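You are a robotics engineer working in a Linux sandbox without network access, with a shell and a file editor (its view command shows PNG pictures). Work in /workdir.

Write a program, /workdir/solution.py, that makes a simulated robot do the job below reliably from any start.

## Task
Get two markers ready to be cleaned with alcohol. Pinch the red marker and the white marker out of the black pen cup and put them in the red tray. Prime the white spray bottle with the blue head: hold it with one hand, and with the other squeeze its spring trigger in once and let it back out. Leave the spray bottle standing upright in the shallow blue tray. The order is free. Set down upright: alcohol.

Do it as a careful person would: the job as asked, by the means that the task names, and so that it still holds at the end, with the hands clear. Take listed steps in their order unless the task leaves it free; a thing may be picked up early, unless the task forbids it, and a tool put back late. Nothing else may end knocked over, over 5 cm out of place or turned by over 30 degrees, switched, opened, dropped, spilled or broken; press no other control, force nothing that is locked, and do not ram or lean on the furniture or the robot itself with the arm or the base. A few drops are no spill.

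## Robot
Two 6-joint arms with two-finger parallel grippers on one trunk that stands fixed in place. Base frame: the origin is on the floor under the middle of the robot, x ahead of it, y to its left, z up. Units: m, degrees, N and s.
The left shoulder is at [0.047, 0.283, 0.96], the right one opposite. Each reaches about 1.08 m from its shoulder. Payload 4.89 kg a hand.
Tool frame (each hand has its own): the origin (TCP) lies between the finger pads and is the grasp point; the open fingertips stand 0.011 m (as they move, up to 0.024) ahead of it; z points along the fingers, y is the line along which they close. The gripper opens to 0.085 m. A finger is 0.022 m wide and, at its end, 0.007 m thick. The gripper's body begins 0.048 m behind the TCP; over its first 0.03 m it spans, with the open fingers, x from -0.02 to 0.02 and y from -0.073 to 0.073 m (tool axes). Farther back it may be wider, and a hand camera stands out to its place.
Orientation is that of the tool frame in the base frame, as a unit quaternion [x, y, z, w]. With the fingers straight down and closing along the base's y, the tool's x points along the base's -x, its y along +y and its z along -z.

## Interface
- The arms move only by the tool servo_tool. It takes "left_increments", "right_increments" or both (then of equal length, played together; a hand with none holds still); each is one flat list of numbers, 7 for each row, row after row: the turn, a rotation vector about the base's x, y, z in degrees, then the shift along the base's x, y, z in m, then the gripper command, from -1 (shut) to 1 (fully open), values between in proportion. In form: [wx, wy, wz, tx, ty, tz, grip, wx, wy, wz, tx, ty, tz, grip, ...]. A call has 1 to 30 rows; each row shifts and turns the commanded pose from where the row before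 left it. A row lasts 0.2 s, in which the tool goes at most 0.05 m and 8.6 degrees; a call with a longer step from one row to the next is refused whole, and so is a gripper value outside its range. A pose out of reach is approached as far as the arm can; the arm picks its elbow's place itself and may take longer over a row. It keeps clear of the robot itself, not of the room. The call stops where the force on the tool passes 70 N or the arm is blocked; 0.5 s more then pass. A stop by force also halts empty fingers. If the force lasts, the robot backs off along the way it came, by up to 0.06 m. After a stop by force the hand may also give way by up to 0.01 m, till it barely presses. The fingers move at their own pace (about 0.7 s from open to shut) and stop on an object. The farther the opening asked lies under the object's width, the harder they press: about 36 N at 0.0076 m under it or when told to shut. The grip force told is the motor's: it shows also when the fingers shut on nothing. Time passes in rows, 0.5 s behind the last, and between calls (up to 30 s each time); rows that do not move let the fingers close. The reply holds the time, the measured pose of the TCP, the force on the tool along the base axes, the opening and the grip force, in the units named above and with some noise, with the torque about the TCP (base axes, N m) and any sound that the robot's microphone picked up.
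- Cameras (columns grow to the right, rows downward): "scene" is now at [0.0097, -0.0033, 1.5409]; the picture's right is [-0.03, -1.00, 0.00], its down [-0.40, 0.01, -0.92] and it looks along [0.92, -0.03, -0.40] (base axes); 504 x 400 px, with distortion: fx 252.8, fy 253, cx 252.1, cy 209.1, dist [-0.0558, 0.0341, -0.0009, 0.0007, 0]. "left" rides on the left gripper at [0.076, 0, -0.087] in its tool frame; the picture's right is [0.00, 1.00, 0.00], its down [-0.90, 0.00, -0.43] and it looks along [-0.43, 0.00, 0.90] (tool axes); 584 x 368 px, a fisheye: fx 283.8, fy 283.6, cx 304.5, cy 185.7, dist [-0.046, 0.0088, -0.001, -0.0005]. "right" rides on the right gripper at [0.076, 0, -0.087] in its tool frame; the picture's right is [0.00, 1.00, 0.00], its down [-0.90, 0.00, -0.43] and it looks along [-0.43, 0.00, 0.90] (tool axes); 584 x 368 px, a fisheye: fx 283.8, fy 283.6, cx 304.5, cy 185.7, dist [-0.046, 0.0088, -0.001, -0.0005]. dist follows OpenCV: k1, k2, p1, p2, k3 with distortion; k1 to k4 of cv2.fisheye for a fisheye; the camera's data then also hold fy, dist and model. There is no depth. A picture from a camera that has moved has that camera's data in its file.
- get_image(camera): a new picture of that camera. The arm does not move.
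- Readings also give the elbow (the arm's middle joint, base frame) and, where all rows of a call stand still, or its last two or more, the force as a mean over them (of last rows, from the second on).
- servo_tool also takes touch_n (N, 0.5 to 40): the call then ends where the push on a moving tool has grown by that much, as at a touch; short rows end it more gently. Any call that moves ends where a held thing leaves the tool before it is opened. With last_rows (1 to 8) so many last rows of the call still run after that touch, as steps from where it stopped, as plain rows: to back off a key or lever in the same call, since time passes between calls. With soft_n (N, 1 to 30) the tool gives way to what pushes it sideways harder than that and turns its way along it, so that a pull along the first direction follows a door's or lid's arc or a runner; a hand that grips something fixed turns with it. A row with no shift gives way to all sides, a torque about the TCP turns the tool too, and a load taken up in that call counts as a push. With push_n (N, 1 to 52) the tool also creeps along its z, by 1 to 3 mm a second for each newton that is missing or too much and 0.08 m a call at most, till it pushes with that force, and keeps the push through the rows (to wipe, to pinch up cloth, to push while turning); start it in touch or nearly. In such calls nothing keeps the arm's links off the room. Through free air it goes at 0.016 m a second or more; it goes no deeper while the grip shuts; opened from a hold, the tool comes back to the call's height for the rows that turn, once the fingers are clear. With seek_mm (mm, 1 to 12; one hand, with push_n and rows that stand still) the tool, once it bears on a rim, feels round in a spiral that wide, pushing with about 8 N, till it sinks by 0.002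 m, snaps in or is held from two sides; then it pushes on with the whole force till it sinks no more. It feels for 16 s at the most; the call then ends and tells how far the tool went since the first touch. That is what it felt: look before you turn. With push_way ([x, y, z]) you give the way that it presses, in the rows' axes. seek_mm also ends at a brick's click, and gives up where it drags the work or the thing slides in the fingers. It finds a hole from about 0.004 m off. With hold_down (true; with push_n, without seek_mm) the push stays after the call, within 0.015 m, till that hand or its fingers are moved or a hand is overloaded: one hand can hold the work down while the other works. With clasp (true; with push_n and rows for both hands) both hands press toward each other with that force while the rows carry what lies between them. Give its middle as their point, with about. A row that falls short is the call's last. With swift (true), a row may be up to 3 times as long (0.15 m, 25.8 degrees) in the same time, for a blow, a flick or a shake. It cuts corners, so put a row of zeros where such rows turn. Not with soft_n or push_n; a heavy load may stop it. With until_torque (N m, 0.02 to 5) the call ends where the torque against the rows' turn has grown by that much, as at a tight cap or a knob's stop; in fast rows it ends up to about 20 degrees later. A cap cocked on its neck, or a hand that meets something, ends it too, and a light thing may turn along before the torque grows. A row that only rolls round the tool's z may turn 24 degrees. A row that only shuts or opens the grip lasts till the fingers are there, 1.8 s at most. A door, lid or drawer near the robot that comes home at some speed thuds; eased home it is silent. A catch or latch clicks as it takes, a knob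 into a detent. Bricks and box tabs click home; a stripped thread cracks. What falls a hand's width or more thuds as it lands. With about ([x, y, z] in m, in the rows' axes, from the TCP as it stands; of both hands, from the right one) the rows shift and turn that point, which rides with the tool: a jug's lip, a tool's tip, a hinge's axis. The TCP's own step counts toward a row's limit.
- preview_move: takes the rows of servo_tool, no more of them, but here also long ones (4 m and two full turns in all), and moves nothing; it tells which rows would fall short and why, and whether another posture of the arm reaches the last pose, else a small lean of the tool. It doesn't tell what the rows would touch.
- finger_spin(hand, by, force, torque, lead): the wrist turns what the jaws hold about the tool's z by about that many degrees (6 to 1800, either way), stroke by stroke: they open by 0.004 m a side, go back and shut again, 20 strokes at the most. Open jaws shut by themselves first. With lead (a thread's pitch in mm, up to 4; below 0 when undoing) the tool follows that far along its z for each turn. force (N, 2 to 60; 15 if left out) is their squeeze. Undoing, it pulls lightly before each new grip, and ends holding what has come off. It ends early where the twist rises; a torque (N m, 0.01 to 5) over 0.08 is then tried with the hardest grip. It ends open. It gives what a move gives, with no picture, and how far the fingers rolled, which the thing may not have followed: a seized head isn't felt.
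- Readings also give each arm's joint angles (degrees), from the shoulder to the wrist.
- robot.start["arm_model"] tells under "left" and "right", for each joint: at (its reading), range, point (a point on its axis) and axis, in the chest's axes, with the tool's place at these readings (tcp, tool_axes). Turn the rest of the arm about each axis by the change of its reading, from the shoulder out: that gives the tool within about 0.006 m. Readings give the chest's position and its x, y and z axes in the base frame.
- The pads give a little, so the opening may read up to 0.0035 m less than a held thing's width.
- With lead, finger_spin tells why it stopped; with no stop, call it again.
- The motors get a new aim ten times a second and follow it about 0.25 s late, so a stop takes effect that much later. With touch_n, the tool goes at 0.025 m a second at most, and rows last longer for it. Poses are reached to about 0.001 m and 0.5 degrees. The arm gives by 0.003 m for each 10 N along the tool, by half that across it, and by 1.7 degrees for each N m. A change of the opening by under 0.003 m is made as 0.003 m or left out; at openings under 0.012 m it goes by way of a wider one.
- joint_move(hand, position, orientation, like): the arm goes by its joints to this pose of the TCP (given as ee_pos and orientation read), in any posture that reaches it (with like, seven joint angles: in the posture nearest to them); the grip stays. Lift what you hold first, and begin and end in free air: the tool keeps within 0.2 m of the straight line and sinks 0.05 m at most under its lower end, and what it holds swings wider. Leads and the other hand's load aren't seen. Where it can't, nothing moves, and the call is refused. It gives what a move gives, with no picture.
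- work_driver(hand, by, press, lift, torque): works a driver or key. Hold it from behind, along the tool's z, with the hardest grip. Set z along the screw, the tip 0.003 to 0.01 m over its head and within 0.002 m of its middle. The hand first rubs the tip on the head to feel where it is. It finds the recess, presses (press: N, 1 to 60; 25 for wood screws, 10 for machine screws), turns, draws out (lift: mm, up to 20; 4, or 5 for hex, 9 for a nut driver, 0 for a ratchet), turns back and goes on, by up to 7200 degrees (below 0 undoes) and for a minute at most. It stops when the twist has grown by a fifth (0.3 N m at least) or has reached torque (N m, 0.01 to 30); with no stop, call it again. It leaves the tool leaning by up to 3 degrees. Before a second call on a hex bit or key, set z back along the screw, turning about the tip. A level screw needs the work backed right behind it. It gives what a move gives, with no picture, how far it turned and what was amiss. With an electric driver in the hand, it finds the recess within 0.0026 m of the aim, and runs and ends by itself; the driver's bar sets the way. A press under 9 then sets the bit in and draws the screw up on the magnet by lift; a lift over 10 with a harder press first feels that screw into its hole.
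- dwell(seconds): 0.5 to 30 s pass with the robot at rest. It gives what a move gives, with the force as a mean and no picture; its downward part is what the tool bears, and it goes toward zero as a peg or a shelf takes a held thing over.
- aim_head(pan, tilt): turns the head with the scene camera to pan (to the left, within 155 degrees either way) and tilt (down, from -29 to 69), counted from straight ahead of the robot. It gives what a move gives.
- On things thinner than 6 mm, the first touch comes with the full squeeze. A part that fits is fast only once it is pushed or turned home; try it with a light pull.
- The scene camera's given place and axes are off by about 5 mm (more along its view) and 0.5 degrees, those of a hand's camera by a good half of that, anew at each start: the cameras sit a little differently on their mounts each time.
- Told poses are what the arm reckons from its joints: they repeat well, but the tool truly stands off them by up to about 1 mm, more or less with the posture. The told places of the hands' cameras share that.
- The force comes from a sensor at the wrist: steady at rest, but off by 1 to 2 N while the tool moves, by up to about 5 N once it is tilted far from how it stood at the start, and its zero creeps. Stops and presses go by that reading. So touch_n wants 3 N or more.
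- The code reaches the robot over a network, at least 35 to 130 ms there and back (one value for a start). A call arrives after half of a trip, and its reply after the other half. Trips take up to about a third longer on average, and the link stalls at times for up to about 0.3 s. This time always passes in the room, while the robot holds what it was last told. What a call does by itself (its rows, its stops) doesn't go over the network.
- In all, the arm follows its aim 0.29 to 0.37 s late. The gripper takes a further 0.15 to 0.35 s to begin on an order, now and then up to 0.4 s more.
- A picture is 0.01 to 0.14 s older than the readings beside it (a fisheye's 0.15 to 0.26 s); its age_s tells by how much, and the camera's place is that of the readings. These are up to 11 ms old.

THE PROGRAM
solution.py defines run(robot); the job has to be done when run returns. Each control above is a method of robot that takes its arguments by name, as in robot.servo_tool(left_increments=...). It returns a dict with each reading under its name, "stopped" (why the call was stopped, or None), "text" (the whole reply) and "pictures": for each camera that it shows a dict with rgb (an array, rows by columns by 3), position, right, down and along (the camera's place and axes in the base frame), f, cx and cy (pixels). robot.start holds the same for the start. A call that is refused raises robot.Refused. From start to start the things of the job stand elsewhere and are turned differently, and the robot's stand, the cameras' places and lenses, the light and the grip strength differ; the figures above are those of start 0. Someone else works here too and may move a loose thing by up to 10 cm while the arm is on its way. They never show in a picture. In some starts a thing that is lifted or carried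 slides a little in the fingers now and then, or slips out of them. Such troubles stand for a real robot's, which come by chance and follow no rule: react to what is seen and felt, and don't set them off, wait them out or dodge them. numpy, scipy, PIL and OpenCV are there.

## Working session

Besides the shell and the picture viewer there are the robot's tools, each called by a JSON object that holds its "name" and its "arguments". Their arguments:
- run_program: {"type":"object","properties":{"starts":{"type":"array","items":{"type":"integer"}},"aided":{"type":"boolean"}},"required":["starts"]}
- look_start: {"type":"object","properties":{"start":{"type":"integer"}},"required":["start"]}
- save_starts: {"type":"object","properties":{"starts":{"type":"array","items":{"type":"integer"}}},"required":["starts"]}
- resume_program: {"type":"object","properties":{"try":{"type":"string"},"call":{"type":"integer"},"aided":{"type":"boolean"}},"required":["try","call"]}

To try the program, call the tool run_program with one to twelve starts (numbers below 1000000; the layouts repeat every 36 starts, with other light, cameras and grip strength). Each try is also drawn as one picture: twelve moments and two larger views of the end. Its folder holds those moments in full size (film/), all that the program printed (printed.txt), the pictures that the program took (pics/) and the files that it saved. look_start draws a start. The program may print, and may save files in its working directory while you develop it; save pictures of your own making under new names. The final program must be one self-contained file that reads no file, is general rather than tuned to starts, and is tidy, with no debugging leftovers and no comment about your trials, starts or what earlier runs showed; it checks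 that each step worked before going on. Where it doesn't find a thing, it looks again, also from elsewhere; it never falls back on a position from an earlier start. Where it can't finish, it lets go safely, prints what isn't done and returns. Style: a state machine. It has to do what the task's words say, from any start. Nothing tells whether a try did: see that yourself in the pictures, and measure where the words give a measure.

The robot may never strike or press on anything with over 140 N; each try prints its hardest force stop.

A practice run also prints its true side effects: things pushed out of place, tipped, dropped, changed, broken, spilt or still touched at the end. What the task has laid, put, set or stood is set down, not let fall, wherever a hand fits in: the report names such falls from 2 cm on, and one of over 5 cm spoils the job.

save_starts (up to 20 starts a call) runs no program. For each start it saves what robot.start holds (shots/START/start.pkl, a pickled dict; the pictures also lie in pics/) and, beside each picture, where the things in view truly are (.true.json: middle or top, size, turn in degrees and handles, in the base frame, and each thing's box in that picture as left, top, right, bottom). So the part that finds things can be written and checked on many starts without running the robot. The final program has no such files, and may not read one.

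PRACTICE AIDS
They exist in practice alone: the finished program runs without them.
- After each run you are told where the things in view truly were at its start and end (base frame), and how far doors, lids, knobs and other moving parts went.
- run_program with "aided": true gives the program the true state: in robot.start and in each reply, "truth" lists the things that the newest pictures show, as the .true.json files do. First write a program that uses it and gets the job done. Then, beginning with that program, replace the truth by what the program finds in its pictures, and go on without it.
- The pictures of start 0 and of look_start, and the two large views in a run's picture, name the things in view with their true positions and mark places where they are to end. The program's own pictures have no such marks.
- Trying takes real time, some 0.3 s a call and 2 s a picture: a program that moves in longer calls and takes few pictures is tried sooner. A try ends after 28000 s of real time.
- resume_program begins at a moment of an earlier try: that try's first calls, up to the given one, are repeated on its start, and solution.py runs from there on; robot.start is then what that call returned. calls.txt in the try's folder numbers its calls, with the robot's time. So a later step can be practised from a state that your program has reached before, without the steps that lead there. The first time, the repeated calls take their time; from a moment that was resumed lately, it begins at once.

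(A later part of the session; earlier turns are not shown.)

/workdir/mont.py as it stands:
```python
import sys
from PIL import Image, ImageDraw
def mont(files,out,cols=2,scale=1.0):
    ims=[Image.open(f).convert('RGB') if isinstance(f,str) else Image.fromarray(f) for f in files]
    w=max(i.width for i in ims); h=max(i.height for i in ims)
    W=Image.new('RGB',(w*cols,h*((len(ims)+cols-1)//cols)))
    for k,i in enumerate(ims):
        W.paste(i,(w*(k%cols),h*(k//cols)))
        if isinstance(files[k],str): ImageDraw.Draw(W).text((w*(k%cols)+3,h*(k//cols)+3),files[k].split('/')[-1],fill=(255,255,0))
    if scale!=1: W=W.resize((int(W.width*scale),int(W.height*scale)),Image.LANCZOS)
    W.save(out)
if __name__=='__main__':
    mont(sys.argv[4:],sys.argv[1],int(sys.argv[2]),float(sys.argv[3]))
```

```bash
cd /workdir && cat src/d_plan.py src/e_drive.py
```

```text
# ---------------------------------------------------------------- plans for looking

def shortfall(gap, wanted):
    """0 for a gap as wide as wanted, 1 for none."""
    return np.clip(1 - gap / wanted, 0, None)


def plan_view(world, arms, target, distance, elevation, subjects=(), sights=(), legs=None):
    """The arm and the joint angles from which a hand camera best sees the target, from another side than before.

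    With legs, on which the other arm brings its load there, the view keeps clear of them and is from that hand's side.
    """
    heading, slope, span, off = combinations(np.arange(0, 360, 15.0), [15, 25, 35, 45, 55, 65],
                                             distance * np.array([1, 1.25, 1.6, 2.1]), [-10, 4, -22])
    sight = way(heading, slope)
    cost = np.abs(slope - elevation) / 30 + 2 * np.log(span / distance) + np.abs(off + 10) / 20 + world.whim(len(off))
    for earlier in sights:
        cost += 6 * shortfall(np.degrees(np.arccos(np.clip(sight @ earlier, -1, 1))), 45)
    rays = target - np.linspace(0.1, 1, 14)[:, None, None] * span[:, None] * sight
    for thing in world.things(subjects):
        if thing.bounds()[1][2] > target[2]:
            cost += 4 * shortfall(np.maximum(thing.distance(rays).min(axis=0), 0), 0.035)
    partner = None
    if legs:
        holder, path = world.other(arms[0]), np.vstack(legs)
        partner = holder.cloud(np.vstack([path[::3], path[-1]]), load=holder.load)
        gaps = holder.cloud(path[-1]).distance(rays[3:].reshape(-1, 3)).reshape(-1, len(span)).min(axis=0)
        cost += 6 * shortfall(np.maximum(gaps, 0), 0.05) + 5 * shortfall(np.abs(sight @ holder.forward(path[-1])[:3, 1]), 0.8)
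    options = []
    for arm, flipped, camera_up in itertools.product(arms, (False, True), (False, True)):
        poses = aimed(rays[-1], heading, slope - (CAMERA_TILT + off) * (1 if camera_up else -1), camera_up)
        joints = arm.inverse(shifted(poses, -poses[:, :3, :3] @ CAMERA_AT), flipped)
        travel = np.linalg.norm(np.nan_to_num(joints - (arm.joints if flipped == arm.flipped else REST[flipped])), axis=1)
        total = cost + strain(joints) + 1.5 * (flipped != arm.flipped) + travel / 200
        best = np.argsort(total)[:min(150, np.isfinite(total).sum())]
        clear = world.clearance(arm, joints[best], OPEN, partner=partner) > 0.045
        options += [(total[i], arm, joints[i]) for i in best[clear]]
    if not options:
        raise Setback("no hand camera gets a view")
    return min(options, key=lambda option: option[0])[1:]


# ---------------------------------------------------------------- plans for the markers

PINCH_OPEN, PINCH_RELEASE, PINCH_RUN = 0.040, 0.023, 0.07
LAY_HOVER = 0.055

Pinch = namedtuple("Pinch", "cost arm flipped pose lift")
Lay = namedtuple("Lay", "cost pose")


def lowest_pad(poses, *widths):
    """The height of the fingertips' lowest point in these tool poses, at any of these openings."""
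    pads = np.vstack([hand_balls(width)[:PAD_BALLS] for width in widths])
    return np.min(placed(poses, pads[:, :3])[..., 2] - pads[:, 3], axis=1)


def plan_lay(world, arm, flipped, marker, hold, site):
    """The best tool pose in which the marker, held like this, lies flat in the red tray or on a site of its size."""
    end, skew, across, bank = combinations([0, 180], np.arange(-36, 37, 12.0), np.arange(-0.033, 0.034, 0.0055),
                                           np.arange(-30, 31, 15.0))
    axis = way(end + skew)
    middle = across[:, None] * way(skew + 90)
    inside = -np.maximum(*(rim_distance(middle + sign * MARKER_HALF * axis, RED_HALF, TRAY_CORNER) for sign in (-1, 1)))
    inside -= TRAY_WALL + MARKER_RADIUS
    facing = hold[:3, :3].T @ [0, 0, -1.0]
    upward = np.cos(np.radians(bank))[:, None] * UP + np.sin(np.radians(bank))[:, None] * np.cross(axis, UP)
    poses = site @ frame(middle, upward, axis) @ standing(np.zeros(3), -heading_of(facing)) @ np.linalg.inv(hold)
    load = load_balls(marker.shape, hold)
    marker_low = placed(poses, load[:, :3])[..., 2].min(axis=1) - MARKER_RADIUS
    drop = np.maximum(marker_low - lowest_pad(poses, 2 * MARKER_RADIUS) + 0.001, 0)
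    poses = shifted(poses, (world.floor(site[:3, 3])[2] + drop - marker_low)[:, None] * UP)
    joints = arm.inverse(poses, flipped)
    cost = strain(joints) + strain(arm.inverse(shifted(poses, LAY_HOVER * UP), flipped))
    cost += 2 * shortfall(inside, 0.012) + 40 * drop + np.abs(bank) / 40 + np.abs(skew) / 40 + world.whim(len(end))
    if not any(world.red_tray.surrounds(other.place) for other in world.things([marker]) if other in world.markers):
        cost += 4 * shortfall(np.abs(across), 0.016)
    cost += 5 * (drop > 0.017)
    cost[(inside < 0.002) | (drop > 0.04)] = np.inf
    keep = np.argsort(cost)[:min(200, np.isfinite(cost).sum())]
    raised = arm.inverse(shifted(poses[keep], 0.006 * UP), flipped)
    gap = world.clearance(arm, raised, PINCH_RELEASE, load, without=[marker])
    cost = np.where(gap > 0.002, cost[keep] + 3 * shortfall(gap, 0.008), np.inf)
    if not np.isfinite(cost).any():
        return None
    return Lay(cost.min(), poses[keep][cost.argmin()])


def plan_pinch(world, marker):
    """The best way to pinch a marker where it stands or lies so that the same hand can lay it in the red tray."""
    heading, pitch, along, depth, side = combinations(np.arange(0, 360, 7.5), [30, 45, 60, 75, 89],
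                                                      [0.040, 0.054, 0, -0.040], [0.010, 0.004], [1, -1])
    z, axis = way(heading, pitch), marker.pose[:3, 2]
    y = np.cross(z, axis)
    origin = marker.place + along[:, None] * axis - (fingertip(2 * MARKER_RADIUS) - depth)[:, None] * z
    poses = frame(origin, np.cross(unit(y) * side[:, None], z), z)
    rise = np.maximum(world.floor(origin)[:, 2] + 0.0015 - lowest_pad(poses, 2 * MARKER_RADIUS, PINCH_OPEN), 0)
    poses = shifted(poses, rise[:, None] * UP)
    cost = (0.010 - depth + rise) * 150 + np.abs(along) * 10 + np.abs(unit(y)[:, 2]) + world.whim(len(y))
    keep = (np.linalg.norm(y, axis=1) > 0.6) & (world.cup.distance(origin + 0.015 * z) > 0.008) & (rise < depth - 0.001)
    lift = 0.05 * UP
    if world.cup.surrounds(marker.place):
        keep &= origin[:, 2] > DESK + CUP_HEIGHT + 0.02
        lift = (DESK + CUP_HEIGHT + SAG + 0.022 - marker.lowest) * UP
    poses, cost, options = poses[keep], cost[keep], []
    for arm, flipped in itertools.product(world.arms, (False, True)):
        joints = arm.inverse(poses, flipped)
        total = cost + strain(joints) + strain(arm.inverse(shifted(poses, lift), flipped)) + 0.3 * flipped
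        total += np.linalg.norm(world.red_tray.place - arm.mount)
        joints[~np.isfinite(total)] = np.nan
        gap = world.clearance(arm, joints, 2 * MARKER_RADIUS, without=[marker])
        joints[gap < 0.001] = np.nan
        gap = np.minimum(gap, world.clearance(arm, joints, PINCH_OPEN, without=[marker]))
        total += 3 * shortfall(gap, 0.007)
        options += [Pinch(total[i], arm, flipped, poses[i], lift) for i in np.flatnonzero(gap > 0.001)]
    best, lays = None, {}
    for option in sorted(options, key=lambda option: option.cost):
        if best and option.cost > best.cost - 0.3 or len(lays) > 120:
            break
        _, arm, flipped, pose, _ = option
        hold = np.linalg.inv(pose) @ marker.pose
        key = (arm.name, flipped, *np.rint(hold[:3, 2] * 12), *np.rint(hold[:3, 3] * 200))
        if key not in lays:
            lays[key] = plan_lay(world, arm, flipped, marker, hold, world.red_tray.pose)
        if not lays[key] or best and option.cost + lays[key].cost > best.cost:
            continue
        if min(*world.sweep(arm, flipped, backed(pose, PINCH_RUN), pose, width=PINCH_OPEN, without=[marker]),
               *world.sweep(arm, flipped, pose, shifted(pose, lift), width=2 * MARKER_RADIUS, without=[marker])) > 0.001:
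            best = option._replace(cost=option.cost + lays[key].cost)
    return best


# ---------------------------------------------------------------- plans for the bottle

BODY, SHOULDER, BELOW_TRIGGER, NECK = 0.075, 0.119, 0.130, 0.137
GRIP_RUN, GRIP_LIFT, NARROW = 0.09, 0.04, 0.043
KNUCKLE_DEPTH, KNUCKLE_HALF = 0.031, 0.0195
TRAY_HOVER = 0.065
TRIGGER_MIDDLE, TRIGGER_HEIGHT, TRIGGER_RUN, HAND_GAP = 0.015, 0.147, 0.10, 0.015
REGRIP_COST = 3.0
LEVEL_ROLL = 100.0  # A hand rolled farther points back at the robot and cannot carry a load level from there.


class Grip:
    """A way to hold the bottle by its body, shoulder or neck. Face 0 is from behind, 180 from the nozzle's side."""

    def __init__(self, arm, height, face, short, flipped, pitch):
        self.arm, self.flipped = arm, flipped
        if height == BODY:
            room = KNUCKLE_DEPTH * np.cos(np.radians(pitch)) - KNUCKLE_HALF * np.sin(np.radians(pitch))
            short = max(short, BODY_HALF[face % 180 != 0] - room)
        self.pose = self.first_pose = aimed(height * UP - short * way(face), face, pitch, flipped)
        self.width = {BODY: 2 * BODY_HALF[face % 180 == 0], SHOULDER: 0.042, NECK: 2 * NECK_RADIUS}[height]
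        self.frees_trigger = height == BODY and face % 180 == 0 and flipped and pitch <= 10 and self.leaves_room()
        self.cost = {BODY: 0.0, SHOULDER: 2.0, NECK: 1.0}[height] + 0.3 * (face % 180 != 0) + 0.1 * (face == 180)
        self.cost += 0.6 * (not flipped) + 50 * max(short - 0.008, 0) + pitch / 100
        self.opening = next((opening for opening in (OPEN, NARROW) if opening > self.width and self.fits(opening)), None)
        self.cost += 2.5 * (self.opening == NARROW)

    def fits(self, opening):
        """Whether the hand comes in this far open and shuts without meeting the trigger or the head."""
        bottle, top = (Thing("", Shape(prisms), np.eye(4)) for prisms in (BOTTLE.prisms, BOTTLE.prisms[2:]))
        stages = [(backed(self.pose, back), opening) for back in (0, 0.02, 0.04)]
        for pose, width in stages + [(self.pose, (opening + self.width) / 2), (self.pose, self.width)]:
            hand = hand_balls(width)
            centres = placed(pose, hand[:, :3])
            if min(np.min((bottle.distance(centres) - hand[:, 3])[PAD_BALLS:]) + 0.003,
                   np.min(top.distance(centres) - hand[:, 3])) < 0.003:
                return False
        return True

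    def leaves_room(self):
        """Whether the other hand fits in at the trigger."""
        own, other = hand_balls(self.width), hand_balls(OPEN)
        gaps = Cloud(placed(self.pose, own[:, :3]), own[:, 3]).distance(placed(trigger_pose(90, 0), other[:, :3]))
        return np.min(gaps - other[:, 3]) > HAND_GAP + 0.002

    def slid(self):
        """This grip as the bottle now sits in the fingers."""
        grip = copy.copy(self)
        grip.pose = np.linalg.inv(self.arm.hold)
        distance, angle = apart(grip.pose, self.first_pose)
        grip.frees_trigger = self.frees_trigger and distance < 0.012 and angle < 10 and grip.leaves_room()
        return grip


def all_grips(world):
    body = itertools.product([BODY], (0, 180, 90, -90), (0.008, 0.018),
                             [(True, 0), (True, 10), (True, 18), (False, 28), (False, 38)])
    neck = itertools.product([NECK], range(0, 360, 15), [0.006, 0.012],
                             [(True, 0), (True, 12), (True, 24), (False, 14), (False, 24), (False, 32)])
    shoulder = itertools.product([SHOULDER], range(75, 286, 15), [0.011], [(True, 0), (True, 8), (False, 16)])
    grips = [Grip(arm, *kind, *style) for *kind, style in [*body, *neck, *shoulder] for arm in world.arms]
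    return [grip for grip in grips if grip.opening]


def grip_cost(world, grip, feet, lift=GRIP_LIFT, margin=0.004, rough=False):
    """What it costs to take or leave the bottle with this grip at each of these poses; inf where it cannot be done."""
    arm, poses = grip.arm, feet @ grip.pose
    stages = [poses, backed(poses, GRIP_RUN), shifted(poses, lift * UP)]
    joints = [arm.inverse(stage, grip.flipped) for stage in stages]
    carries = (np.abs(joints[0][:, 5]) < LEVEL_ROLL) | (feet[:, 2, 2] < 0.9)
    cost = np.where(carries, sum(strain(rows) for rows in joints) / 2, np.inf)
    if rough:
        return cost
    joints.append(arm.inverse(shifted(poses, (stages[1] - poses)[..., :3, 3] / 2), grip.flipped))
    gap = np.full(len(poses), FAR)
    for rows in joints:
        rows[~np.isfinite(cost) | (gap < margin)] = np.nan
        gap = np.minimum(gap, world.clearance(arm, rows, grip.opening, without=[world.bottle]))
    return np.where(gap > margin, cost + 2 * shortfall(gap, 0.015), np.inf)


def tray_spots(world):
    """For each yaw, the pose in the blue tray that leaves the bottle the widest gap to figures and walls."""
    tray = world.blue_tray
    xs, ys = combinations(np.arange(-0.09, 0.091, 0.001), np.arange(-0.044, 0.045, 0.002))
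    middles, poses, gaps = triple(xs, ys, TRAY_FLOOR), [], []
    figures = [tray.local(figure.place) for figure in world.figures]
    for yaw in np.arange(0, 180, 7.5):
        turn = standing(np.zeros(3), yaw)
        outline = placed(turn, ring(BODY_HALF, BODY_CORNER, 0))[::2]
        gap = -rim_distance(middles[:, None] + outline, BLUE_HALF, TRAY_CORNER).max(axis=1) - TRAY_WALL - 0.001
        walls = gap
        for figure in figures:
            gap = np.minimum(gap, rim_distance((figure - middles) @ turn[:3, :3], BODY_HALF, BODY_CORNER) - FIGURE_RADIUS)
        best = np.argmax(gap + 0.02 * walls)
        poses += [tray.pose @ standing(middles[best], yaw + half) for half in (0, 180)]
        gaps += [gap[best]] * 2
    return np.array(poses), np.array(gaps)


def plan_stand(world, grip, spots):
    """The cost and the bottle's pose for the best place in the blue tray that this grip reaches."""
    poses, gaps = spots
    usable = gaps > 0.002
    if not usable.any():
        return np.inf, None
    cost = grip_cost(world, grip, poses[usable], TRAY_HOVER, 0.002) + 14 * shortfall(gaps[usable], 0.008)
    return cost.min(), poses[usable][cost.argmin()]


def free_feet(world, held, step, radius=0.055):
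    """Poses on bare desk, well away from its edge and from other things, and how crowded they are."""
    points = Desk.POINTS[::step, ::step].reshape(-1, 3)
    room = np.minimum(world.desk.read(world.desk.room, points), -world.desk.read(world.desk.beyond, points) - 0.02)
    for thing in world.things([held]):
        gap = thing.distance(points + (thing.middle[2] - DESK) * UP)
        if thing.shape.prisms[0].wall:
            gap = rim_distance(thing.local(points), *thing.shape.prisms[0][:2]) - thing.doubt
        room = np.minimum(room, gap)
    keep = (room > radius) & (np.linalg.norm(points[:, :2], axis=1) < 1.1)
    index, yaw = combinations(np.flatnonzero(keep), np.arange(0, 360, 15.0))
    return standing(points[index], yaw), shortfall(room[index], radius + 0.065) + world.whim(len(index)) / 2


def trigger_pose(side, pitch):
    """Where, in the bottle's frame, the fingers span the trigger and the back of the collar."""
    return aimed(triple(TRIGGER_MIDDLE, 0, TRIGGER_HEIGHT) - 0.004 * way(side, pitch), side, pitch, camera_up=True)


def plan_priming(world, grip):
    """Yields, best first, a pose for the bottle low over the desk, and the other hand's pose in the bottle's frame."""
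    holder, presser = grip.arm, world.other(grip.arm)
    feet, crowding = free_feet(world, world.bottle, 3)
    options = []
    for lift, side, pitch in itertools.product((GRIP_LIFT, 0.07, 0.11), (90, -90), (0, 10)):
        raised, reach = shifted(feet, lift * UP), trigger_pose(side, pitch)
        joints = [holder.inverse(raised @ np.linalg.inv(holder.hold), True), presser.inverse(raised @ reach, True),
                  presser.inverse(raised @ backed(reach, TRIGGER_RUN), True)]
        cost = sum(strain(rows) for rows in joints) + crowding + 20 * lift + pitch / 30
        cost += 2 * apart(world.bottle.pose[None], feet)[0]
        options += [(cost[i], raised[i], reach, [rows[i] for rows in joints]) for i in np.flatnonzero(np.isfinite(cost))]
    options.sort(key=lambda option: option[0])
    load = holder.load
    for _, foot, reach, (held, pressing, waiting) in options[:2500]:
        partner = holder.cloud(held, grip.width)
        if (world.clearance(holder, held, grip.width, load, [world.bottle])[0] > 0.018
                and world.clearance(presser, [pressing, waiting], OPEN, None, [world.bottle], partner).min() > HAND_GAP):
            yield foot, reach


def plan_regrip(world, grip, next_costs):
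    """Yields, best first, poses on the desk where the bottle can be left with this grip and taken with a better one."""
    feet, crowding = free_feet(world, world.bottle, 4)
    distance = sum(apart(thing.pose[None], feet)[0] for thing in (world.bottle, world.blue_tray) if thing.pose is not None)
    change = np.abs(grip.arm.inverse(feet @ grip.pose, grip.flipped) - grip.arm.joints).max(axis=1)
    cost = 2 * crowding + 2 * distance + (change / 90) ** 2 + grip_cost(world, grip, feet, rough=True)
    feet, cost = feet[np.isfinite(cost)], cost[np.isfinite(cost)]
    takers = sorted((taker for taker in next_costs if np.isfinite(next_costs[taker])), key=next_costs.get)[:16]
    if not takers or not len(feet):
        return
    totals = np.array([cost + next_costs[taker] + 2 * grip_cost(world, taker, feet, 0.05, rough=True) for taker in takers])
    leaving = {}
    for flat in np.argsort(totals, axis=None)[:2000]:
        taker, spot = np.unravel_index(flat, totals.shape)
        if not np.isfinite(totals[taker, spot]):
            return
        foot = feet[spot:spot + 1]
        if spot not in leaving:
            leaving[spot] = np.isfinite(grip_cost(world, grip, foot, margin=0.012)[0])
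        if leaving[spot] and np.isfinite(grip_cost(world, takers[taker], foot, 0.05, margin=0.018)[0]):
            leaving[spot] = False
            yield foot[0]


def plan_lay_aside(world, arm):
    """Yields ways for the arm to lay the marker that it holds on bare desk nearby."""
    sites, crowding = free_feet(world, arm.held, 4, MARKER_HALF + 0.03)
    for site in sites[np.argsort(crowding + 3 * apart(arm.held.pose[None], sites)[0])[:400:7]]:
        if lay := plan_lay(world, arm, arm.flipped, arm.held, arm.hold, site):
            yield lay


# ---------------------------------------------------------------- moving

ROW_SHIFT, ROW_TURN, ROWS_A_CALL = 0.035, 7.0, 30
TOUCH, BUMP = 4.0, 8.0


class Driver:
    """Moves the arms and the head, keeps the readings up to date, and raises a Setback where a move fails."""

    def __init__(self, robot, world):
        self.robot, self.world, self.heard = robot, world, ""
        self.note(robot.start)
        for arm in world.arms:
            arm.asked_width = arm.width

    def note(self, reply):
        self.heard = str(reply.get("heard", ""))
        for arm in self.world.arms:
            arm.update(reply)

    def call(self, control, **arguments):
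        """Returns why the call was stopped, if it was."""
        try:
            reply = control(**arguments)
        except self.robot.Refused as refusal:
            raise Setback(f"a call was refused: {refusal}") from None
        self.note(reply)
        if "held thing left" in reply["text"]:
            self.note(self.robot.dwell(seconds=1.5))  # The fingers may still catch it by a narrower part.
        for arm in self.world.arms:
            thing = arm.held
            if thing and arm.width < 0.3 * arm.held_width:
                arm.held = None
                thing.pose, thing.doubt = shifted(thing.pose, (DESK - thing.lowest) * UP), ROUGH
                raise Setback(f"the {thing.name} slipped out of the {arm.name} hand")
            if thing and arm.width < arm.held_width - 0.008:
                arm.held_width = arm.width
                raise Setback(f"the {thing.name} has slid far in the {arm.name} hand")
        return reply["stopped"]

    def servo(self, arm, poses, **options):
        poses = np.concatenate([arm.pose[None], poses])
        rows = np.column_stack([turn_between(poses[:-1], poses[1:]), np.diff(poses[:, :3, 3], axis=0),
                                np.full(len(poses) - 1, np.clip(2 * arm.asked_width / OPEN - 1, -1, 1))])
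        return self.call(self.robot.servo_tool, **{f"{arm.name}_increments": rows.ravel().tolist()}, **options)

    def glide(self, arm, poses, speed=1.0, joints=None):
        """Goes through the poses, easing in and out."""
        distance, angle = apart(poses[:-1], poses[1:])
        if joints is not None:
            angle = np.maximum(angle, np.abs(np.diff(joints, axis=0)).max(axis=1))
        marks = np.append(0, np.cumsum(np.maximum(distance / ROW_SHIFT, angle / ROW_TURN) + 1e-6)) / speed
        count = int(marks[-1]) + 4
        pace = np.clip(np.minimum(np.arange(count), np.arange(count)[::-1]) + 1, 0, 3)
        stops = np.minimum(marks[-1] * np.cumsum(np.append(pace, 0)) / pace.sum(), marks[-1])
        axes = Slerp(marks, Rotation.from_matrix(poses[:, :3, :3]))(stops).as_matrix()
        origins = np.column_stack([np.interp(stops, marks, values) for values in poses[:, :3, 3].T])
        rows = frame(origins, axes[:, :, 0], axes[:, :, 2])
        for part in np.array_split(rows, -(-len(rows) // ROWS_A_CALL)):
            stopped = self.servo(arm, part)
            distance, angle = apart(arm.pose, part[-1])
            if stopped or distance > 0.008 or angle > 4:
                raise Setback(f"the {arm.name} arm did not arrive: {stopped or 'it fell short'}")

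    def straight(self, arm, pose, speed=0.4):
        self.glide(arm, np.array([arm.pose, pose]), speed)

    def follow(self, arm, legs):
        if legs is None:
            raise Setback(f"there is no clear way for the {arm.name} arm")
        for joints in legs:
            if np.abs(joints[-1] - joints[0]).max() > 0.05:
                self.glide(arm, arm.forward(joints), 0.65 if arm.held else 1.0, joints)

    def travel(self, arm, joints):
        """Goes to these joint angles round what is in the way, flipping the wrist on the way if they ask for it."""
        flipped = bool(joints[4] < 0)
        if np.isnan(joints[0]):
            raise Setback(f"a pose is out of the {arm.name} arm's reach")
        if flipped != arm.flipped:
            self.travel(arm, GATE[arm.flipped])
            gate = arm.forward(GATE[flipped])
            self.call(self.robot.joint_move, hand=arm.name, position=gate[:3, 3].tolist(),
                      orientation=Rotation.from_matrix(gate[:3, :3]).as_quat().tolist(),
                      like=np.insert(GATE[flipped], 2, 0).tolist())
            if flipped != arm.flipped:
                raise Setback(f"the {arm.name} wrist did not flip")
        if not (legs := self.world.route(arm, joints)):
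            self.back_out(arm)
        self.follow(arm, legs or self.world.route(arm, joints))

    def feel(self, arm, pose, force=BUMP, step=0.005):
        """Goes slowly and straight to the pose; tells whether the hand or its load touched something on the way."""
        poses = line(arm.pose, pose, max(step, apart(arm.pose, pose)[0] / (ROWS_A_CALL - 3)))
        return self.servo(arm, np.concatenate([poses[1:], poses[-1:]]), touch_n=force) is not None

    def back_out(self, arm):
        """Draws a hand that is close to something back or up, whichever leads into the clear."""
        if self.world.clearance(arm, arm.joints, load=arm.load)[0] < 0.035:
            goals = [shifted(arm.pose, 0.06 * UP)] + [backed(arm.pose, GRIP_RUN)] * (not arm.held)
            gaps = [self.world.sweep(arm, arm.flipped, arm.pose, goal, load=arm.load) for goal in goals]
            self.feel(arm, goals[np.argmax([gap.mean() + gap.min() for gap in gaps])])

    def park(self, arm):
        if np.abs(arm.joints - REST[arm.flipped]).max() > 3:
            self.travel(arm, REST[arm.flipped])

    def set_width(self, arm, width):
        """Moves the fingers and waits till they are there."""
        if abs(width - arm.asked_width) > 0.002:
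            arm.asked_width = width
            self.servo(arm, np.array([arm.pose] * 7))

    def grasp(self, arm, thing, width, hold):
        """Shuts the fingers on a thing of this width, or opens them again if they do not find it."""
        before = arm.asked_width
        self.set_width(arm, 0.0)
        found = arm.width
        if not width - 0.005 < found < width + 0.004:
            self.set_width(arm, before)
            self.world.mistrust(thing)
            raise Setback(f"the fingers shut at {found:.3f} m, which is not the {thing.name}")
        arm.held, arm.hold, arm.held_width = thing, hold, found
        arm.slide_way = unit(-arm.pose[2, :3] * [1, 0, 1])

    def release(self, arm, width):
        if arm.held:
            arm.held.doubt, arm.held = SLIGHT, None
        self.set_width(arm, width)

    def let_go(self, arm):
        """Lowers whatever the fingers pinch till it is borne, and opens them a little."""
        self.feel(arm, shifted(arm.pose, (DESK - arm.pose[2, 3]) * UP), TOUCH)
        self.release(arm, min(arm.width + 0.02, OPEN))

    def aim_head(self, pan):
        self.call(self.robot.aim_head, pan=float(pan), tilt=35.0)
```

```bash
cd /workdir && cat dev/shift.py lg.sh rl.py; ls dev; cat build.sh; wc -l runs/019_start93/log.txt
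```

```text
def restore(job):
    w = job.world; rnd = np.random.default_rng(int(abs(job.driver.robot.start["right_ee_pos"][0]) * 1e5 + np.asarray(job.driver.robot.start["pictures"]["scene"]["rgb"]).sum()) % 2**31)
    events = {"pinch_marker": lambda: [w.cup] + [m for m in w.markers if w.cup.surrounds(m.place)], "take_bottle": lambda: [w.bottle],
              "lay_marker": lambda: [w.red_tray] + [m for m in w.markers if not any(a.held is m for a in w.arms) and w.red_tray.surrounds(m.place)],
              "stand_bottle": lambda: [w.blue_tray] + w.figures}
    for name in rnd.permutation(list(events))[:2]:
        def wrap(f, name=name):
            def g():
                setattr(job, name, f); group = events[name]()
                for _ in range(30):
                    d = rnd.uniform(0.03, 0.1) * way(rnd.uniform(0, 360)); c = placed(shifted(group[0].pose, d), group[0].shape.corners)
                    if all(t.distance(c).min() > 0.02 for t in w.things(group + [a.held for a in w.arms])) and w.desk.read(w.desk.beyond, c).max() < 0: break
                for t in group: t.pose = shifted(t.pose, d)
                print("SHIFT", name, d.round(3)); log("SHIFT", name, d.round(3))
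                return f()
            return g
        setattr(job, name, wrap(getattr(job, name)))
#!/bin/bash
# lg.sh RUN [pattern]: the notable lines of the logs
for d in runs/$1_start*; do echo "#### $d"; grep -v "^  \[" $d/log.txt | grep -v "^        \|cpu\|== choose\|== survey\|LAST" | grep -E "${2:-.}" | cut -c1-${3:-190}; done
"""replay lab for the dev build's state files"""
import glob, pickle, re, types, numpy as np, cv2
from mont import mont
S=types.ModuleType('S'); S.__name__='mocksol'
exec(compile(''.join(open(f'/workdir/{f}.py').read() for f in ['src/a_head','src/b_arm','src/c_world','src/d_plan','src/e_drive','src/f_sight','dev/logged']),'S','exec'),S.__dict__)
np.set_printoptions(precision=3,suppress=True,linewidth=200)
def run_dir(r): return glob.glob(f'/workdir/runs/{r}')[0]
def state(r,n): return pickle.load(open(f'{run_dir(r)}/state_{n:03d}.pkl','rb'))
def world(s):
    w=S.World()
    for t in [*w.fixtures,*w.markers]: t.pose=s['things'][t.name]; t.doubt=s['doubts'][t.name]
    w.figures=[S.Thing('figure',S.FIGURE,p) for p in s.get('figures',[])] or [S.Thing('figure',S.FIGURE,S.standing(np.array([*t['centre'][:2],1.054]))) for t in s['seen'].get('wet resin figure',[])]
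    for a in w.arms:
        d=s['arms'][a.name]; a.joints,a.pose,a.width,a.hold=d['joints'],d['pose'],d['width'],d['hold']
        a.held=next((t for t in [*w.fixtures,*w.markers] if t.name==d['held']),None)
    return w
def pic(s):
    m=S.Mount(); m.offset=s['mount']
    return S.Picture(s['pic'],m,[S.Arm(n).cloud(a['joints'],a['width']) for n,a in s['arms'].items()])
def eyes(w): return S.Eyes(None,w)
def draw(p,shape,pose,things=(),im=None,col=(0,255,0),scale=1):
    im=cv2.resize(np.clip(p.rgb,0,255).astype(np.uint8),None,fx=scale,fy=scale,interpolation=cv2.INTER_CUBIC) if im is None else im
    for part in shape.parts:
        o=S.Outline(p,part,pose,things)
        if len(o.probes):
            for u in p.project(S.placed(pose,o.probes[:,2:4].mean(1))): cv2.circle(im,tuple(np.rint((u+0.5)*scale-0.5).astype(int).tolist()),1,col,-1)
    return im
def crop(p,shape,pose,things=(),size=400,extra=(),zoom=1.4):
    uv=p.project(S.placed(pose,shape.corners)); uv=uv[uv[:,0]!=-9]; c=(uv.max(0)+uv.min(0))/2; h=max((uv.max(0)-uv.min(0)).max()/2*zoom,20)
    sc=size/2/h; im=draw(p,shape,pose,things,scale=sc)
    for sh,po,col in extra: draw(p,sh,po,things,im,col,sc)
    return cv2.getRectSubPix(im,(size,size),tuple(((c+0.5)*sc).tolist()))
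def raw(s): return np.asarray(s['pic']['rgb'],np.uint8)
exp1.py
extra.py
logged.py
shift.py
tail.py
truth_eyes.py
watch.py
#!/bin/bash
cd /workdir
CORE="src/a_head.py src/b_arm.py src/c_world.py src/d_plan.py src/e_drive.py src/f_sight.py src/g_job.py"
case $1 in
mock) cat $CORE dev/logged.py dev/truth_eyes.py dev/tail.py > mocksol.py;;
dev) cat $CORE dev/logged.py dev/watch.py dev/tail.py $2 > solution.py;;
final) cat $CORE > solution.py;;
esac
664 runs/019_start93/log.txt
```

```bash
cd /workdir && cat runs/019_start93/printed.txt | cut -c1-200 | head -30; grep -v "^  \[" runs/019_start93/log.txt | grep -v "^        \|cpu" | awk '/take_bottle/{f=1} f' | cut -c1-200 | head -70
```

```text
SHIFT pinch_marker [-0.049 -0.038 -0.   ]
PINCH_MARKER: the white marker is not where it was
PINCH_MARKER: the red marker is not where it was
PINCH_MARKER: the red marker is not where it was
SHIFT take_bottle [-0.03  0.08 -0.  ]
TAKE_BOTTLE: the spray bottle is not where it was
PUT_ASIDE: the spray bottle slipped out of the right hand
TAKE_BOTTLE: there is no way to grip the bottle
TAKE_BOTTLE: there is no way to grip the bottle
TAKE_BOTTLE: there is no way to grip the bottle
TAKE_BOTTLE: there is no way to grip the bottle
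TAKE_BOTTLE: there is no way to grip the bottle
TAKE_BOTTLE: there is no way to grip the bottle
TAKE_BOTTLE: there is no way to grip the bottle
TAKE_BOTTLE: there is no way to grip the bottle
TAKE_BOTTLE: there is no way to grip the bottle
TAKE_BOTTLE: there is no way to grip the bottle
Not done: the spray bottle is not primed; the spray bottle does not stand in the blue tray.
SHIFT take_bottle [-0.03  0.08 -0.  ]
== take_bottle
  * moved? spray bottle True 0.03/0.61 d24
SETBACK the spray bottle is not where it was
   LAST taken
== recover
== survey
  * locate spray bottle [0.837, -0.146, 1.05] z[0.0, 0.0, 1.0] y101 0.61/0.95 ERR [4, -6, 0] off 7
== choose
== measure
  * measure spray bottle [0.835, -0.139, 1.05] z[0.0, 0.0, 1.0] y99 0.54/0.93 ERR [2, 2, 0] off 4
== choose
== take_bottle
  * moved? spray bottle False 0.54/0.61 d4
gripr75/-90
== put_aside
  * hold slide 0 here 0.48 slid 0.47 swung 0.48 dist [0.36, 0.1] spray bottle [0.836, -0.139, 1.09] z[0.01, -0.0, 1.0] y99 - ERR [2, 1, 0] off 4
SETBACK the spray bottle slipped out of the right hand
   LAST t: 572.4 / left_ee_pos: [0.3376, 0.3555, 1.4571] / left_orientation: [-0.125, 0.992, -0.001, 0.0] / left_wrist_force: [0.3, 0.1, -0.3] / left_mean force: [0.34, 0.09, -0.45] / left_moment: [0.
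== recover
== survey
  * locate spray bottle [0.831, -0.158, 1.075] z[1.0, 0.0, 0.0] y90 0.43/0.97 ERR [5, -6, 0] off 8
== choose
== measure
  * measure spray bottle [0.827, -0.154, 1.075] z[1.0, 0.03, 0.0] y92 0.39/0.95 ERR [1, -2, 0] off 5
== choose
== take_bottle
SETBACK there is no way to grip the bottle
   LAST taken
== recover
== survey
  * locate spray bottle [0.831, -0.158, 1.075] z[1.0, 0.0, 0.0] y90 0.43/0.97 ERR [5, -6, 0] off 8
== choose
== measure
  * measure spray bottle [0.826, -0.148, 1.075] z[1.0, -0.01, 0.0] y90 0.46/1.00 ERR [0, 4, 0] off 4
== choose
== take_bottle
SETBACK there is no way to grip the bottle
   LAST taken
== recover
== survey
  * locate spray bottle [0.831, -0.158, 1.075] z[1.0, 0.0, 0.0] y90 0.43/0.97 ERR [5, -6, 0] off 7
== choose
== measure
  * measure spray bottle [0.824, -0.149, 1.075] z[1.0, -0.0, 0.0] y90 0.41/1.00 ERR [-2, 3, 0] off 3
== choose
== take_bottle
SETBACK there is no way to grip the bottle
   LAST taken
== recover
== survey
  * locate spray bottle [0.831, -0.158, 1.075] z[1.0, 0.0, 0.0] y90 0.43/0.97 ERR [5, -6, 0] off 7
== choose
== measure
  * measure spray bottle [0.822, -0.152, 1.075] z[1.0, 0.01, 0.0] y90 0.37/0.94 ERR [-4, 0, 0] off 5
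== choose
== take_bottle
SETBACK there is no way to grip the bottle
   LAST taken
== recover
== survey
  * locate spray bottle [0.831, -0.158, 1.075] z[1.0, 0.0, 0.0] y90 0.42/0.97 ERR [5, -6, 0] off 7
== choose
== measure
  * measure spray bottle [0.826, -0.15, 1.075] z[1.0, 0.0, 0.0] y90 0.39/0.98 ERR [0, 2, 0] off 3
== choose
== take_bottle
SETBACK there is no way to grip the bottle
   LAST taken
== recover
```

```bash
cd /workdir && grep -n "gripr75/-90" runs/019_start93/log.txt; awk '/gripr75\/-90/{f=1} f' runs/019_start93/log.txt | cut -c1-230 | head -40; grep -B12 "gripr75/-90" runs/019_start93/log.txt | cut -c1-230; cat dev/logged.py | head -80
```

```text
377:gripr75/-90
gripr75/-90
   cpu 1.4
== put_aside
  [195] servo_tool t=557.8 [('l', 20)] L[0.7231, 0.0595, 1.3329] 0.0848/0.0 R[0.8281, -0.14, 1.1654] 0.066/35.4 
        HOLD [-1, 1, -3] F[-0.3, 1.5, -7.8]
  [196] get_image left
  [197] get_image right
  * hold slide 0 here 0.48 slid 0.47 swung 0.48 dist [0.36, 0.1] spray bottle [0.836, -0.139, 1.09] z[0.01, -0.0, 1.0] y99 - ERR [2, 1, 0] off 4
  [198] servo_tool t=566.7 [('l', 20)] L[0.3374, 0.3555, 1.4572] 0.0848/0.0 R[0.8281, -0.1398, 1.1655] 0.066/36.1 
        HOLD [-1, 1, -3] F[0.0, 1.5, -7.4]
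  [199] servo_tool t=570.3 [('r', 16)] L[0.3374, 0.3553, 1.4572] 0.0848/0.2 R[0.7643, -0.1511, 1.1656] 0.008/1.6 stopped in row 10 (right hand): the held thing left the tool
        alcohol s [0.932, -0.142, 1.075] y-90.0 t90  | HOLD [-94, -48, 169] F[0.0, 1.3, -2.5]
  [200] dwell t=572.4 [] L[0.3376, 0.3555, 1.4571] 0.0848/0.1 R[0.7645, -0.151, 1.1654] 0.0/27.4 
        HOLD [-93, -47, 169] F[-0.4, 1.5, -2.0]
SETBACK the spray bottle slipped out of the right hand
   LAST t: 572.4 / left_ee_pos: [0.3376, 0.3555, 1.4571] / left_orientation: [-0.125, 0.992, -0.001, 0.0] / left_wrist_force: [0.3, 0.1, -0.3] / left_mean force: [0.34, 0.09, -0.45] / left_moment: [0.01, 0.05, 0.01] / left_grip_wi
   cpu 4.6
== recover
  [201] servo_tool t=577.2 [('r', 20)] L[0.3376, 0.3556, 1.4571] 0.0848/0.0 R[0.6786, -0.1243, 1.1808] 0.0/27.6 
   cpu 0.0
== survey
  [202] servo_tool t=579.4 [('r', 7)] L[0.3376, 0.3555, 1.4571] 0.0848/0.1 R[0.6539, -0.1795, 1.2611] 0.0/27.4 
  [203] servo_tool t=583.3 [('r', 16)] L[0.3375, 0.3556, 1.4571] 0.0848/0.1 R[0.5468, -0.4113, 1.5303] 0.0/27.0 
  [204] aim_head t=584.4 [] L[0.3376, 0.3555, 1.4571] 0.0848/0.0 R[0.5468, -0.4116, 1.5304] 0.0/27.8 
  [205] get_image scene
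  * locate spray bottle [0.831, -0.158, 1.075] z[1.0, 0.0, 0.0] y90 0.43/0.97 ERR [5, -6, 0] off 8
   cpu 8.7
== choose
   cpu 0.0
== measure
  [206] servo_tool t=599.5 [('l', 27)] L[0.8788, -0.0488, 1.179] 0.0848/0.1 R[0.5467, -0.4118, 1.5303] 0.0/26.7 
  [207] get_image left
  [208] servo_tool t=606.1 [('l', 28)] L[0.7533, -0.0417, 1.1588] 0.0848/0.1 R[0.5468, -0.4116, 1.5304] 0.0/27.5 
  [209] get_image left
  [210] servo_tool t=608.3 [('l', 6)] L[0.8128, -0.034, 1.1851] 0.0848/0.1 R[0.5468, -0.4117, 1.5304] 0.0/27.7 
  [211] servo_tool t=611.6 [('l', 13)] L[0.9033, -0.0234, 1.1644] 0.0848/0.0 R[0.5468, -0.4116, 1.5304] 0.0/27.1 
  [212] get_image left
  * measure spray bottle [0.827, -0.154, 1.075] z[1.0, 0.03, 0.0] y92 0.39/0.95 ERR [1, -2, 0] off 5
   cpu 15.1
== choose
== take_bottle
  [187] servo_tool t=532.1 [('r', 19)] L[0.3372, 0.3548, 1.4575] 0.0848/0.1 R[0.5016, -0.2423, 1.352] 0.0853/0.1 
  [188] servo_tool t=536.4 [('r', 18)] L[0.3372, 0.3548, 1.4575] 0.0848/0.1 R[0.4363, -0.2522, 1.4879] 0.0853/0.0 
  [189] joint_move t=538.3 [] L[0.3372, 0.3549, 1.4575] 0.0848/0.1 R[0.5646, -0.3418, 1.6198] 0.0853/0.2 
  [190] servo_tool t=543.3 [('r', 21)] L[0.3373, 0.3548, 1.4575] 0.0848/0.1 R[0.7395, -0.1547, 1.1397] 0.0853/0.0 
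  [191] get_image right
  * moved? spray bottle False 0.54/0.61 d4
  [192] servo_tool t=548.1 [('r', 19)] L[0.3373, 0.3549, 1.4575] 0.0848/0.1 R[0.828, -0.1397, 1.1259] 0.0853/0.0 
  [193] servo_tool t=550.8 [('r', 7)] L[0.3372, 0.3549, 1.4575] 0.0848/0.1 R[0.8279, -0.1398, 1.1258] 0.066/35.3 
        alcohol s [0.832, -0.13, 1.156] y-81.0 t0 
  [194] servo_tool t=553.0 [('r', 7)] L[0.3373, 0.3548, 1.4575] 0.0848/0.0 R[0.8281, -0.1398, 1.1655] 0.066/35.8 
        alcohol s [0.832, -0.13, 1.196] y-81.0 t0  | HOLD [-1, 1, -3] F[-0.8, 1.6, -8.3]
gripr75/-90
# ---- development only
import pickle, json
LOG = open("log.txt", "w") if __name__ != "mocksol" else None
def log(*a):
    print(*a, file=LOG, flush=True)
def true_bottle(seen):
    t = seen["alcohol sprayer"][0]; c = np.array(t["centre"])
    if "pose" in t: return t["pose"]
    if "alcohol sprayer trigger" not in seen or t["tilt"] < 1:
        return standing(c - 0.106 * UP - 0.010 * way(t["yaw"] + 180), t["yaw"] + 180)
    g = seen["alcohol sprayer trigger"][0]
    R = Rotation.align_vectors([unit(np.array(g["axis"])), unit(g["pivot"] - c)], [[0, 1, 0], unit(np.array([0.026, 0, 0.079]))])[0].as_matrix()
    return frame(c - R @ [0.010, 0, 0.106], R[:, 0], R[:, 2])
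class Logged:
    def __init__(s, robot):
        s._r = robot; s.start = robot.start; s.Refused = robot.Refused; s.n = 0; s.truth = robot.start.get("truth"); s.prev = set(); s.seen = {}; s.world = None
        s.keep(s.truth)
    def keep(s, truth):
        by = {}
        for t in truth or []:
            if "top" in t and not any("centre" in u and u["name"] == t["name"] for u in truth): t = dict(t, centre=t["top"])
            if "centre" in t: by.setdefault(t["name"], []).append(t)
        for k, v in by.items():
            if len(v) >= len(s.seen.get(k, [])) or k not in ("marker pen", "wet resin figure"): s.seen[k] = v
            else:
                old = list(s.seen[k])
                for t in v:
                    i = int(np.argmin([np.linalg.norm(np.subtract(u["centre"], t["centre"])) for u in old])); old.pop(i)
                s.seen[k] = v + old
    def __getattr__(s, name):
        f = getattr(s._r, name)
        def call(**kw):
            r = s.reply = f(**kw); s.n += 1
            s.truth = r.get("truth"); s.keep(s.truth)
            line_ = f"  [{s.n}] {name} " + (kw.get("camera", "") if name == "get_image" else f"t={r['t']} {[(k[0], len(v) // 7) for k, v in kw.items() if k.endswith('increments')]} L{r['left_ee_pos']} {r['left_grip_width']}/{r['left_grip_force']} R{r['right_ee_pos']} {r['right_grip_width']}/{r['right_grip_force']} {(r['stopped'] or '').split(';')[0]}")
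            ch = []
            held = [a for a in s.world.arms if a.held] if s.world else []
            for t in s.truth or []:
                if "centre" not in t: continue
                key = (t["name"], tuple(t["centre"]), t.get("yaw"), t.get("tilt"), t.get("now"))
                if key not in s.prev and "trigger" not in t["name"] or (t.get("now") or 0) > 1:
                    ch.append(f"{t['name'][:9]} {t['centre']} y{t.get('yaw')} t{t.get('tilt')} {t.get('now', '')}")
                s.prev.add(key)
            if held and name != "get_image" and s.seen:
                a = held[0]; R = Rotation.from_quat(r[a.name + "_orientation"]).as_matrix(); p = np.array(r[a.name + "_ee_pos"])
                mid = (a.hold @ [0.010, 0, 0.106, 1] if a.held.shape is BOTTLE else a.hold[:, 3])[:3]
                rel = min(((np.array(t["centre"]) - p) @ R - mid for t in s.seen["alcohol sprayer" if a.held.shape is BOTTLE else "marker pen"]), key=np.linalg.norm)
                ch.append(f"HOLD {np.rint(rel * 1000).astype(int).tolist()} F{r[a.name + '_wrist_force']}")
            log(line_ + ("\n        " + " | ".join(ch) if ch else ""))
            extra = [l for l in r.get("text", "").split("\n") if "sound" in l or "heard" in l or "micro" in l]
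            if extra: log("        TEXT", extra, [k for k in r if "left" not in k and "right" not in k])
            return r
        return call
```

```bash
cd /workdir && cat dev/watch.py dev/tail.py; cat ts.py | head -40; ls runs | tail -45 | tr '\n' ' '
```

```text
# ---- development only: what the eyes measure, against the truth where it is told
def true_of(seen, thing, w):
    if not seen: return None
    try:
        def foot(t, z=DESK): return standing(np.array([*t["centre"][:2], z]), t["yaw"])
        if thing.shape is BOTTLE: return true_bottle(seen)
        if thing is w.red_tray: return foot(seen["red tray"][0])
        if thing is w.blue_tray: return foot(seen["drip tray"][0])
        if thing is w.cup: return standing(foot(seen["pen cup"][0])[:3, 3])
        t = min(seen["marker pen" if "marker" in thing.name else "wet resin figure"], key=lambda t: np.linalg.norm(t["centre"] - thing.place))
        if "marker" in thing.name: return shifted(thing.pose, np.array(t["centre"]) - thing.place)
        return foot(t, DESK + TRAY_FLOOR)
    except Exception as e: return None
_Eyes = Eyes
class Eyes(_Eyes):
    def tell(s, what, thing, fit=None):
        if thing.pose is None: return log("  *", what, thing.name, "none")
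        t = true_of(s.robot.seen, thing, s.world); e = ""
        if t is not None: e = f"ERR {np.rint(1000 * (thing.place - t[:3, 3])).astype(int).tolist()} off {1000 * thing.shape.offset(thing.pose, t):.0f}"
        log("  *", what, thing.name, thing.place.round(3).tolist(), f"z{thing.pose[:3, 2].round(2).tolist()} y{heading_of(thing.pose[:3, 0]):.0f}", f"{fit.score:.2f}/{fit.shown:.2f}" if fit else "-", e)
    def shoot(s, camera):
        picture = super().shoot(camera); w = s.world
        pickle.dump(dict(n=s.robot.n, camera=camera, truth=s.robot.truth, pic=s.robot.reply["pictures"][camera], seen=s.robot.seen, mount=picture.mount.offset, figures=[f.pose for f in w.figures],
                         arms={a.name: dict(joints=a.joints, pose=a.pose, width=a.width, held=a.held and a.held.name, hold=a.hold) for a in w.arms},
                         things={t.name: t.pose for t in [*w.fixtures, *w.markers]}, doubts={t.name: t.doubt for t in [*w.fixtures, *w.markers]}), open(f"state_{s.robot.n:03d}.pkl", "wb"))
        return picture
    def map_desk(s, pictures):
        super().map_desk(pictures); d = s.world.desk
        np.savez_compressed("desk.npz", top=d.beyond < 0, bare=d.room > 0)
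    def fit(s, *a, **k):
        s.last = super().fit(*a, **k); s.all = getattr(s, "all", []) + [s.last]; return s.last
    def find(s, *a, **k):
        s.found = super().find(*a, **k); return s.found
    def locate(s, thing, pictures): super().locate(thing, pictures); s.tell("locate", thing, s.found)
    def measure(s, thing, pictures):
        super().measure(thing, pictures); s.tell("measure", thing, s.found)
        if thing is s.world.blue_tray:
            for f in s.world.figures: s.tell("measure", f, s.fit(f, pictures, ROUND))
    def has_moved(s, thing, pictures, tolerance):
        r = super().has_moved(thing, pictures, tolerance)
        if r or tolerance < 0.03: log("  * moved?", thing.name, r, f"{s.last.score:.2f}/{s.last.shown:.2f} d{1000 * apart(s.last.pose, thing.pose)[0]:.0f}")
        return r
    def find_slid(s, arm, own, sides):
        s.all = []; r = super().find_slid(arm, own, sides); pictures = [*sides, own]; k = lambda f: f.score * f.shown ** 0.5; th = copy.copy(arm.held)
        if r is not None: th.pose = r
        s.tell(f"hold slide {1000 * th.shape.offset(th.pose, arm.held.pose):.0f} here {s.all[0].score:.2f} slid {max(s.all[1:6], key=k).score:.2f} swung {max(s.all[6:], key=k).score:.2f} dist {[round(float(np.linalg.norm(p.position - th.middle)), 2) for p in pictures]}", th)
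        return r


def run(robot):
    import time
    job = Job(Logged(robot))
    job.driver.robot.world = job.world; job.eyes.job = job
    for state in State:
        name = state.name.lower()
        if hasattr(job, name):
            def wrap(f, name=name):
                def g():
                    log("==", name); t = time.process_time()
                    try:
                        r = f()
                        if name == "take_bottle": g = job.grip; log(f"grip{g.arm.name[0]}{g.pose[2, 3] * 1000:.0f}/{heading_of(g.pose[:3, 2]):.0f}" + "N" * (g.opening < OPEN))
                        return r
                    except Setback as e: log("SETBACK", e); log("   LAST", job.driver.robot.reply.get("text", "").replace("\n", " / ")[:1500]); raise
                    finally: log("   cpu %.1f" % (time.process_time() - t))
                return g
            setattr(job, name, wrap(getattr(job, name)))
    if 'restore' in globals(): restore(job)
    job.run()
    return job
"""regression of find_slid on stored aided runs: caches the fits"""
from rl import *
import sys,time,os
from multiprocessing import Pool
def cases(d):
    ns=[];out=[]
    for l in open(d+'/log.txt'):
        m=re.match(r'  \[(\d+)\] get_image',l)
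        if m: ns.append(int(m.group(1)))
        if '* hold slide' in l and 'ERR' in l:
            k=l.split('dist')[1].split(']')[0].count(',')+1
            if k>1: out.append((d,ns[-k:]))
    return out
def one(c):
    d,ns=c
    ss=[pickle.load(open(f'{d}/state_{n:03d}.pkl','rb')) for n in ns]
    w=world(ss[-1]); ps=[pic(s) for s in ss]; e=eyes(w)
    arm=[a for a in w.arms if a.held][0]; th=arm.held
    arm.slide_way=S.unit(-arm.hold[:3,2]*[1,0,1]); th.pose=arm.pose@arm.hold
    seen=ss[-1]['seen']
    def err(p):
        if th.shape is S.BOTTLE: return round(1000*S.BOTTLE.offset(p,S.true_bottle(seen)))
        return round(1000*min(np.linalg.norm(p[:3,3]-t['centre']) for t in seen['marker pen']))
    fits=[]; fh=e.fit_hold; ft=e.fit
    def hold(*a): r=fh(*a); fits.append(r); return r
    e.fit_hold=hold; here=ft(th,ps,S.FREE/4)
    r=e.find_slid(arm,ps[1],ps[::2])
    return dict(id=f'{d[5:8]}_{d.split("start")[1]} {ns} {th.name[:5]}',was=err(th.pose),got=None if r is None else err(r),
        fits=[(round(float(f.score),2),round(f.shown,2),err(f.pose)) for f in (here,*fits)])
if __name__=='__main__':
    cs=[c for pat in sys.argv[1:] for d in sorted(glob.glob(f'runs/{pat}*')) for c in cases(d)]
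    with Pool(2) as p: rs=p.map(one,cs)
    pickle.dump(rs,open('ts.pkl','wb')); print(len(rs),'cases')
    for r in rs:
        if r['was']>8 or r['got'] is not None: print(r['id'],r['was'],'->',r['got'],*[f'{a}/{b}:{c}' for a,b,c in r['fits']])
012_start56 013_start58 013_start59 013_start60 013_start61 013_start62 013_start63 013_start64 013_start65 013_start66 013_start67 013_start68 013_start69 014_start68 015_start70 015_start71 015_start72 015_start73 015_start74 015_start75 016_start76 016_start77 016_start78 016_start79 016_start80 016_start81 016_start82 016_start83 016_start84 016_start85 016_start86 016_start87 017_start76 017_start80 017_start84 017_start87 018_start80 019_start88 019_start89 019_start90 019_start91 019_start92 019_start93 019_start94 019_start95 
```

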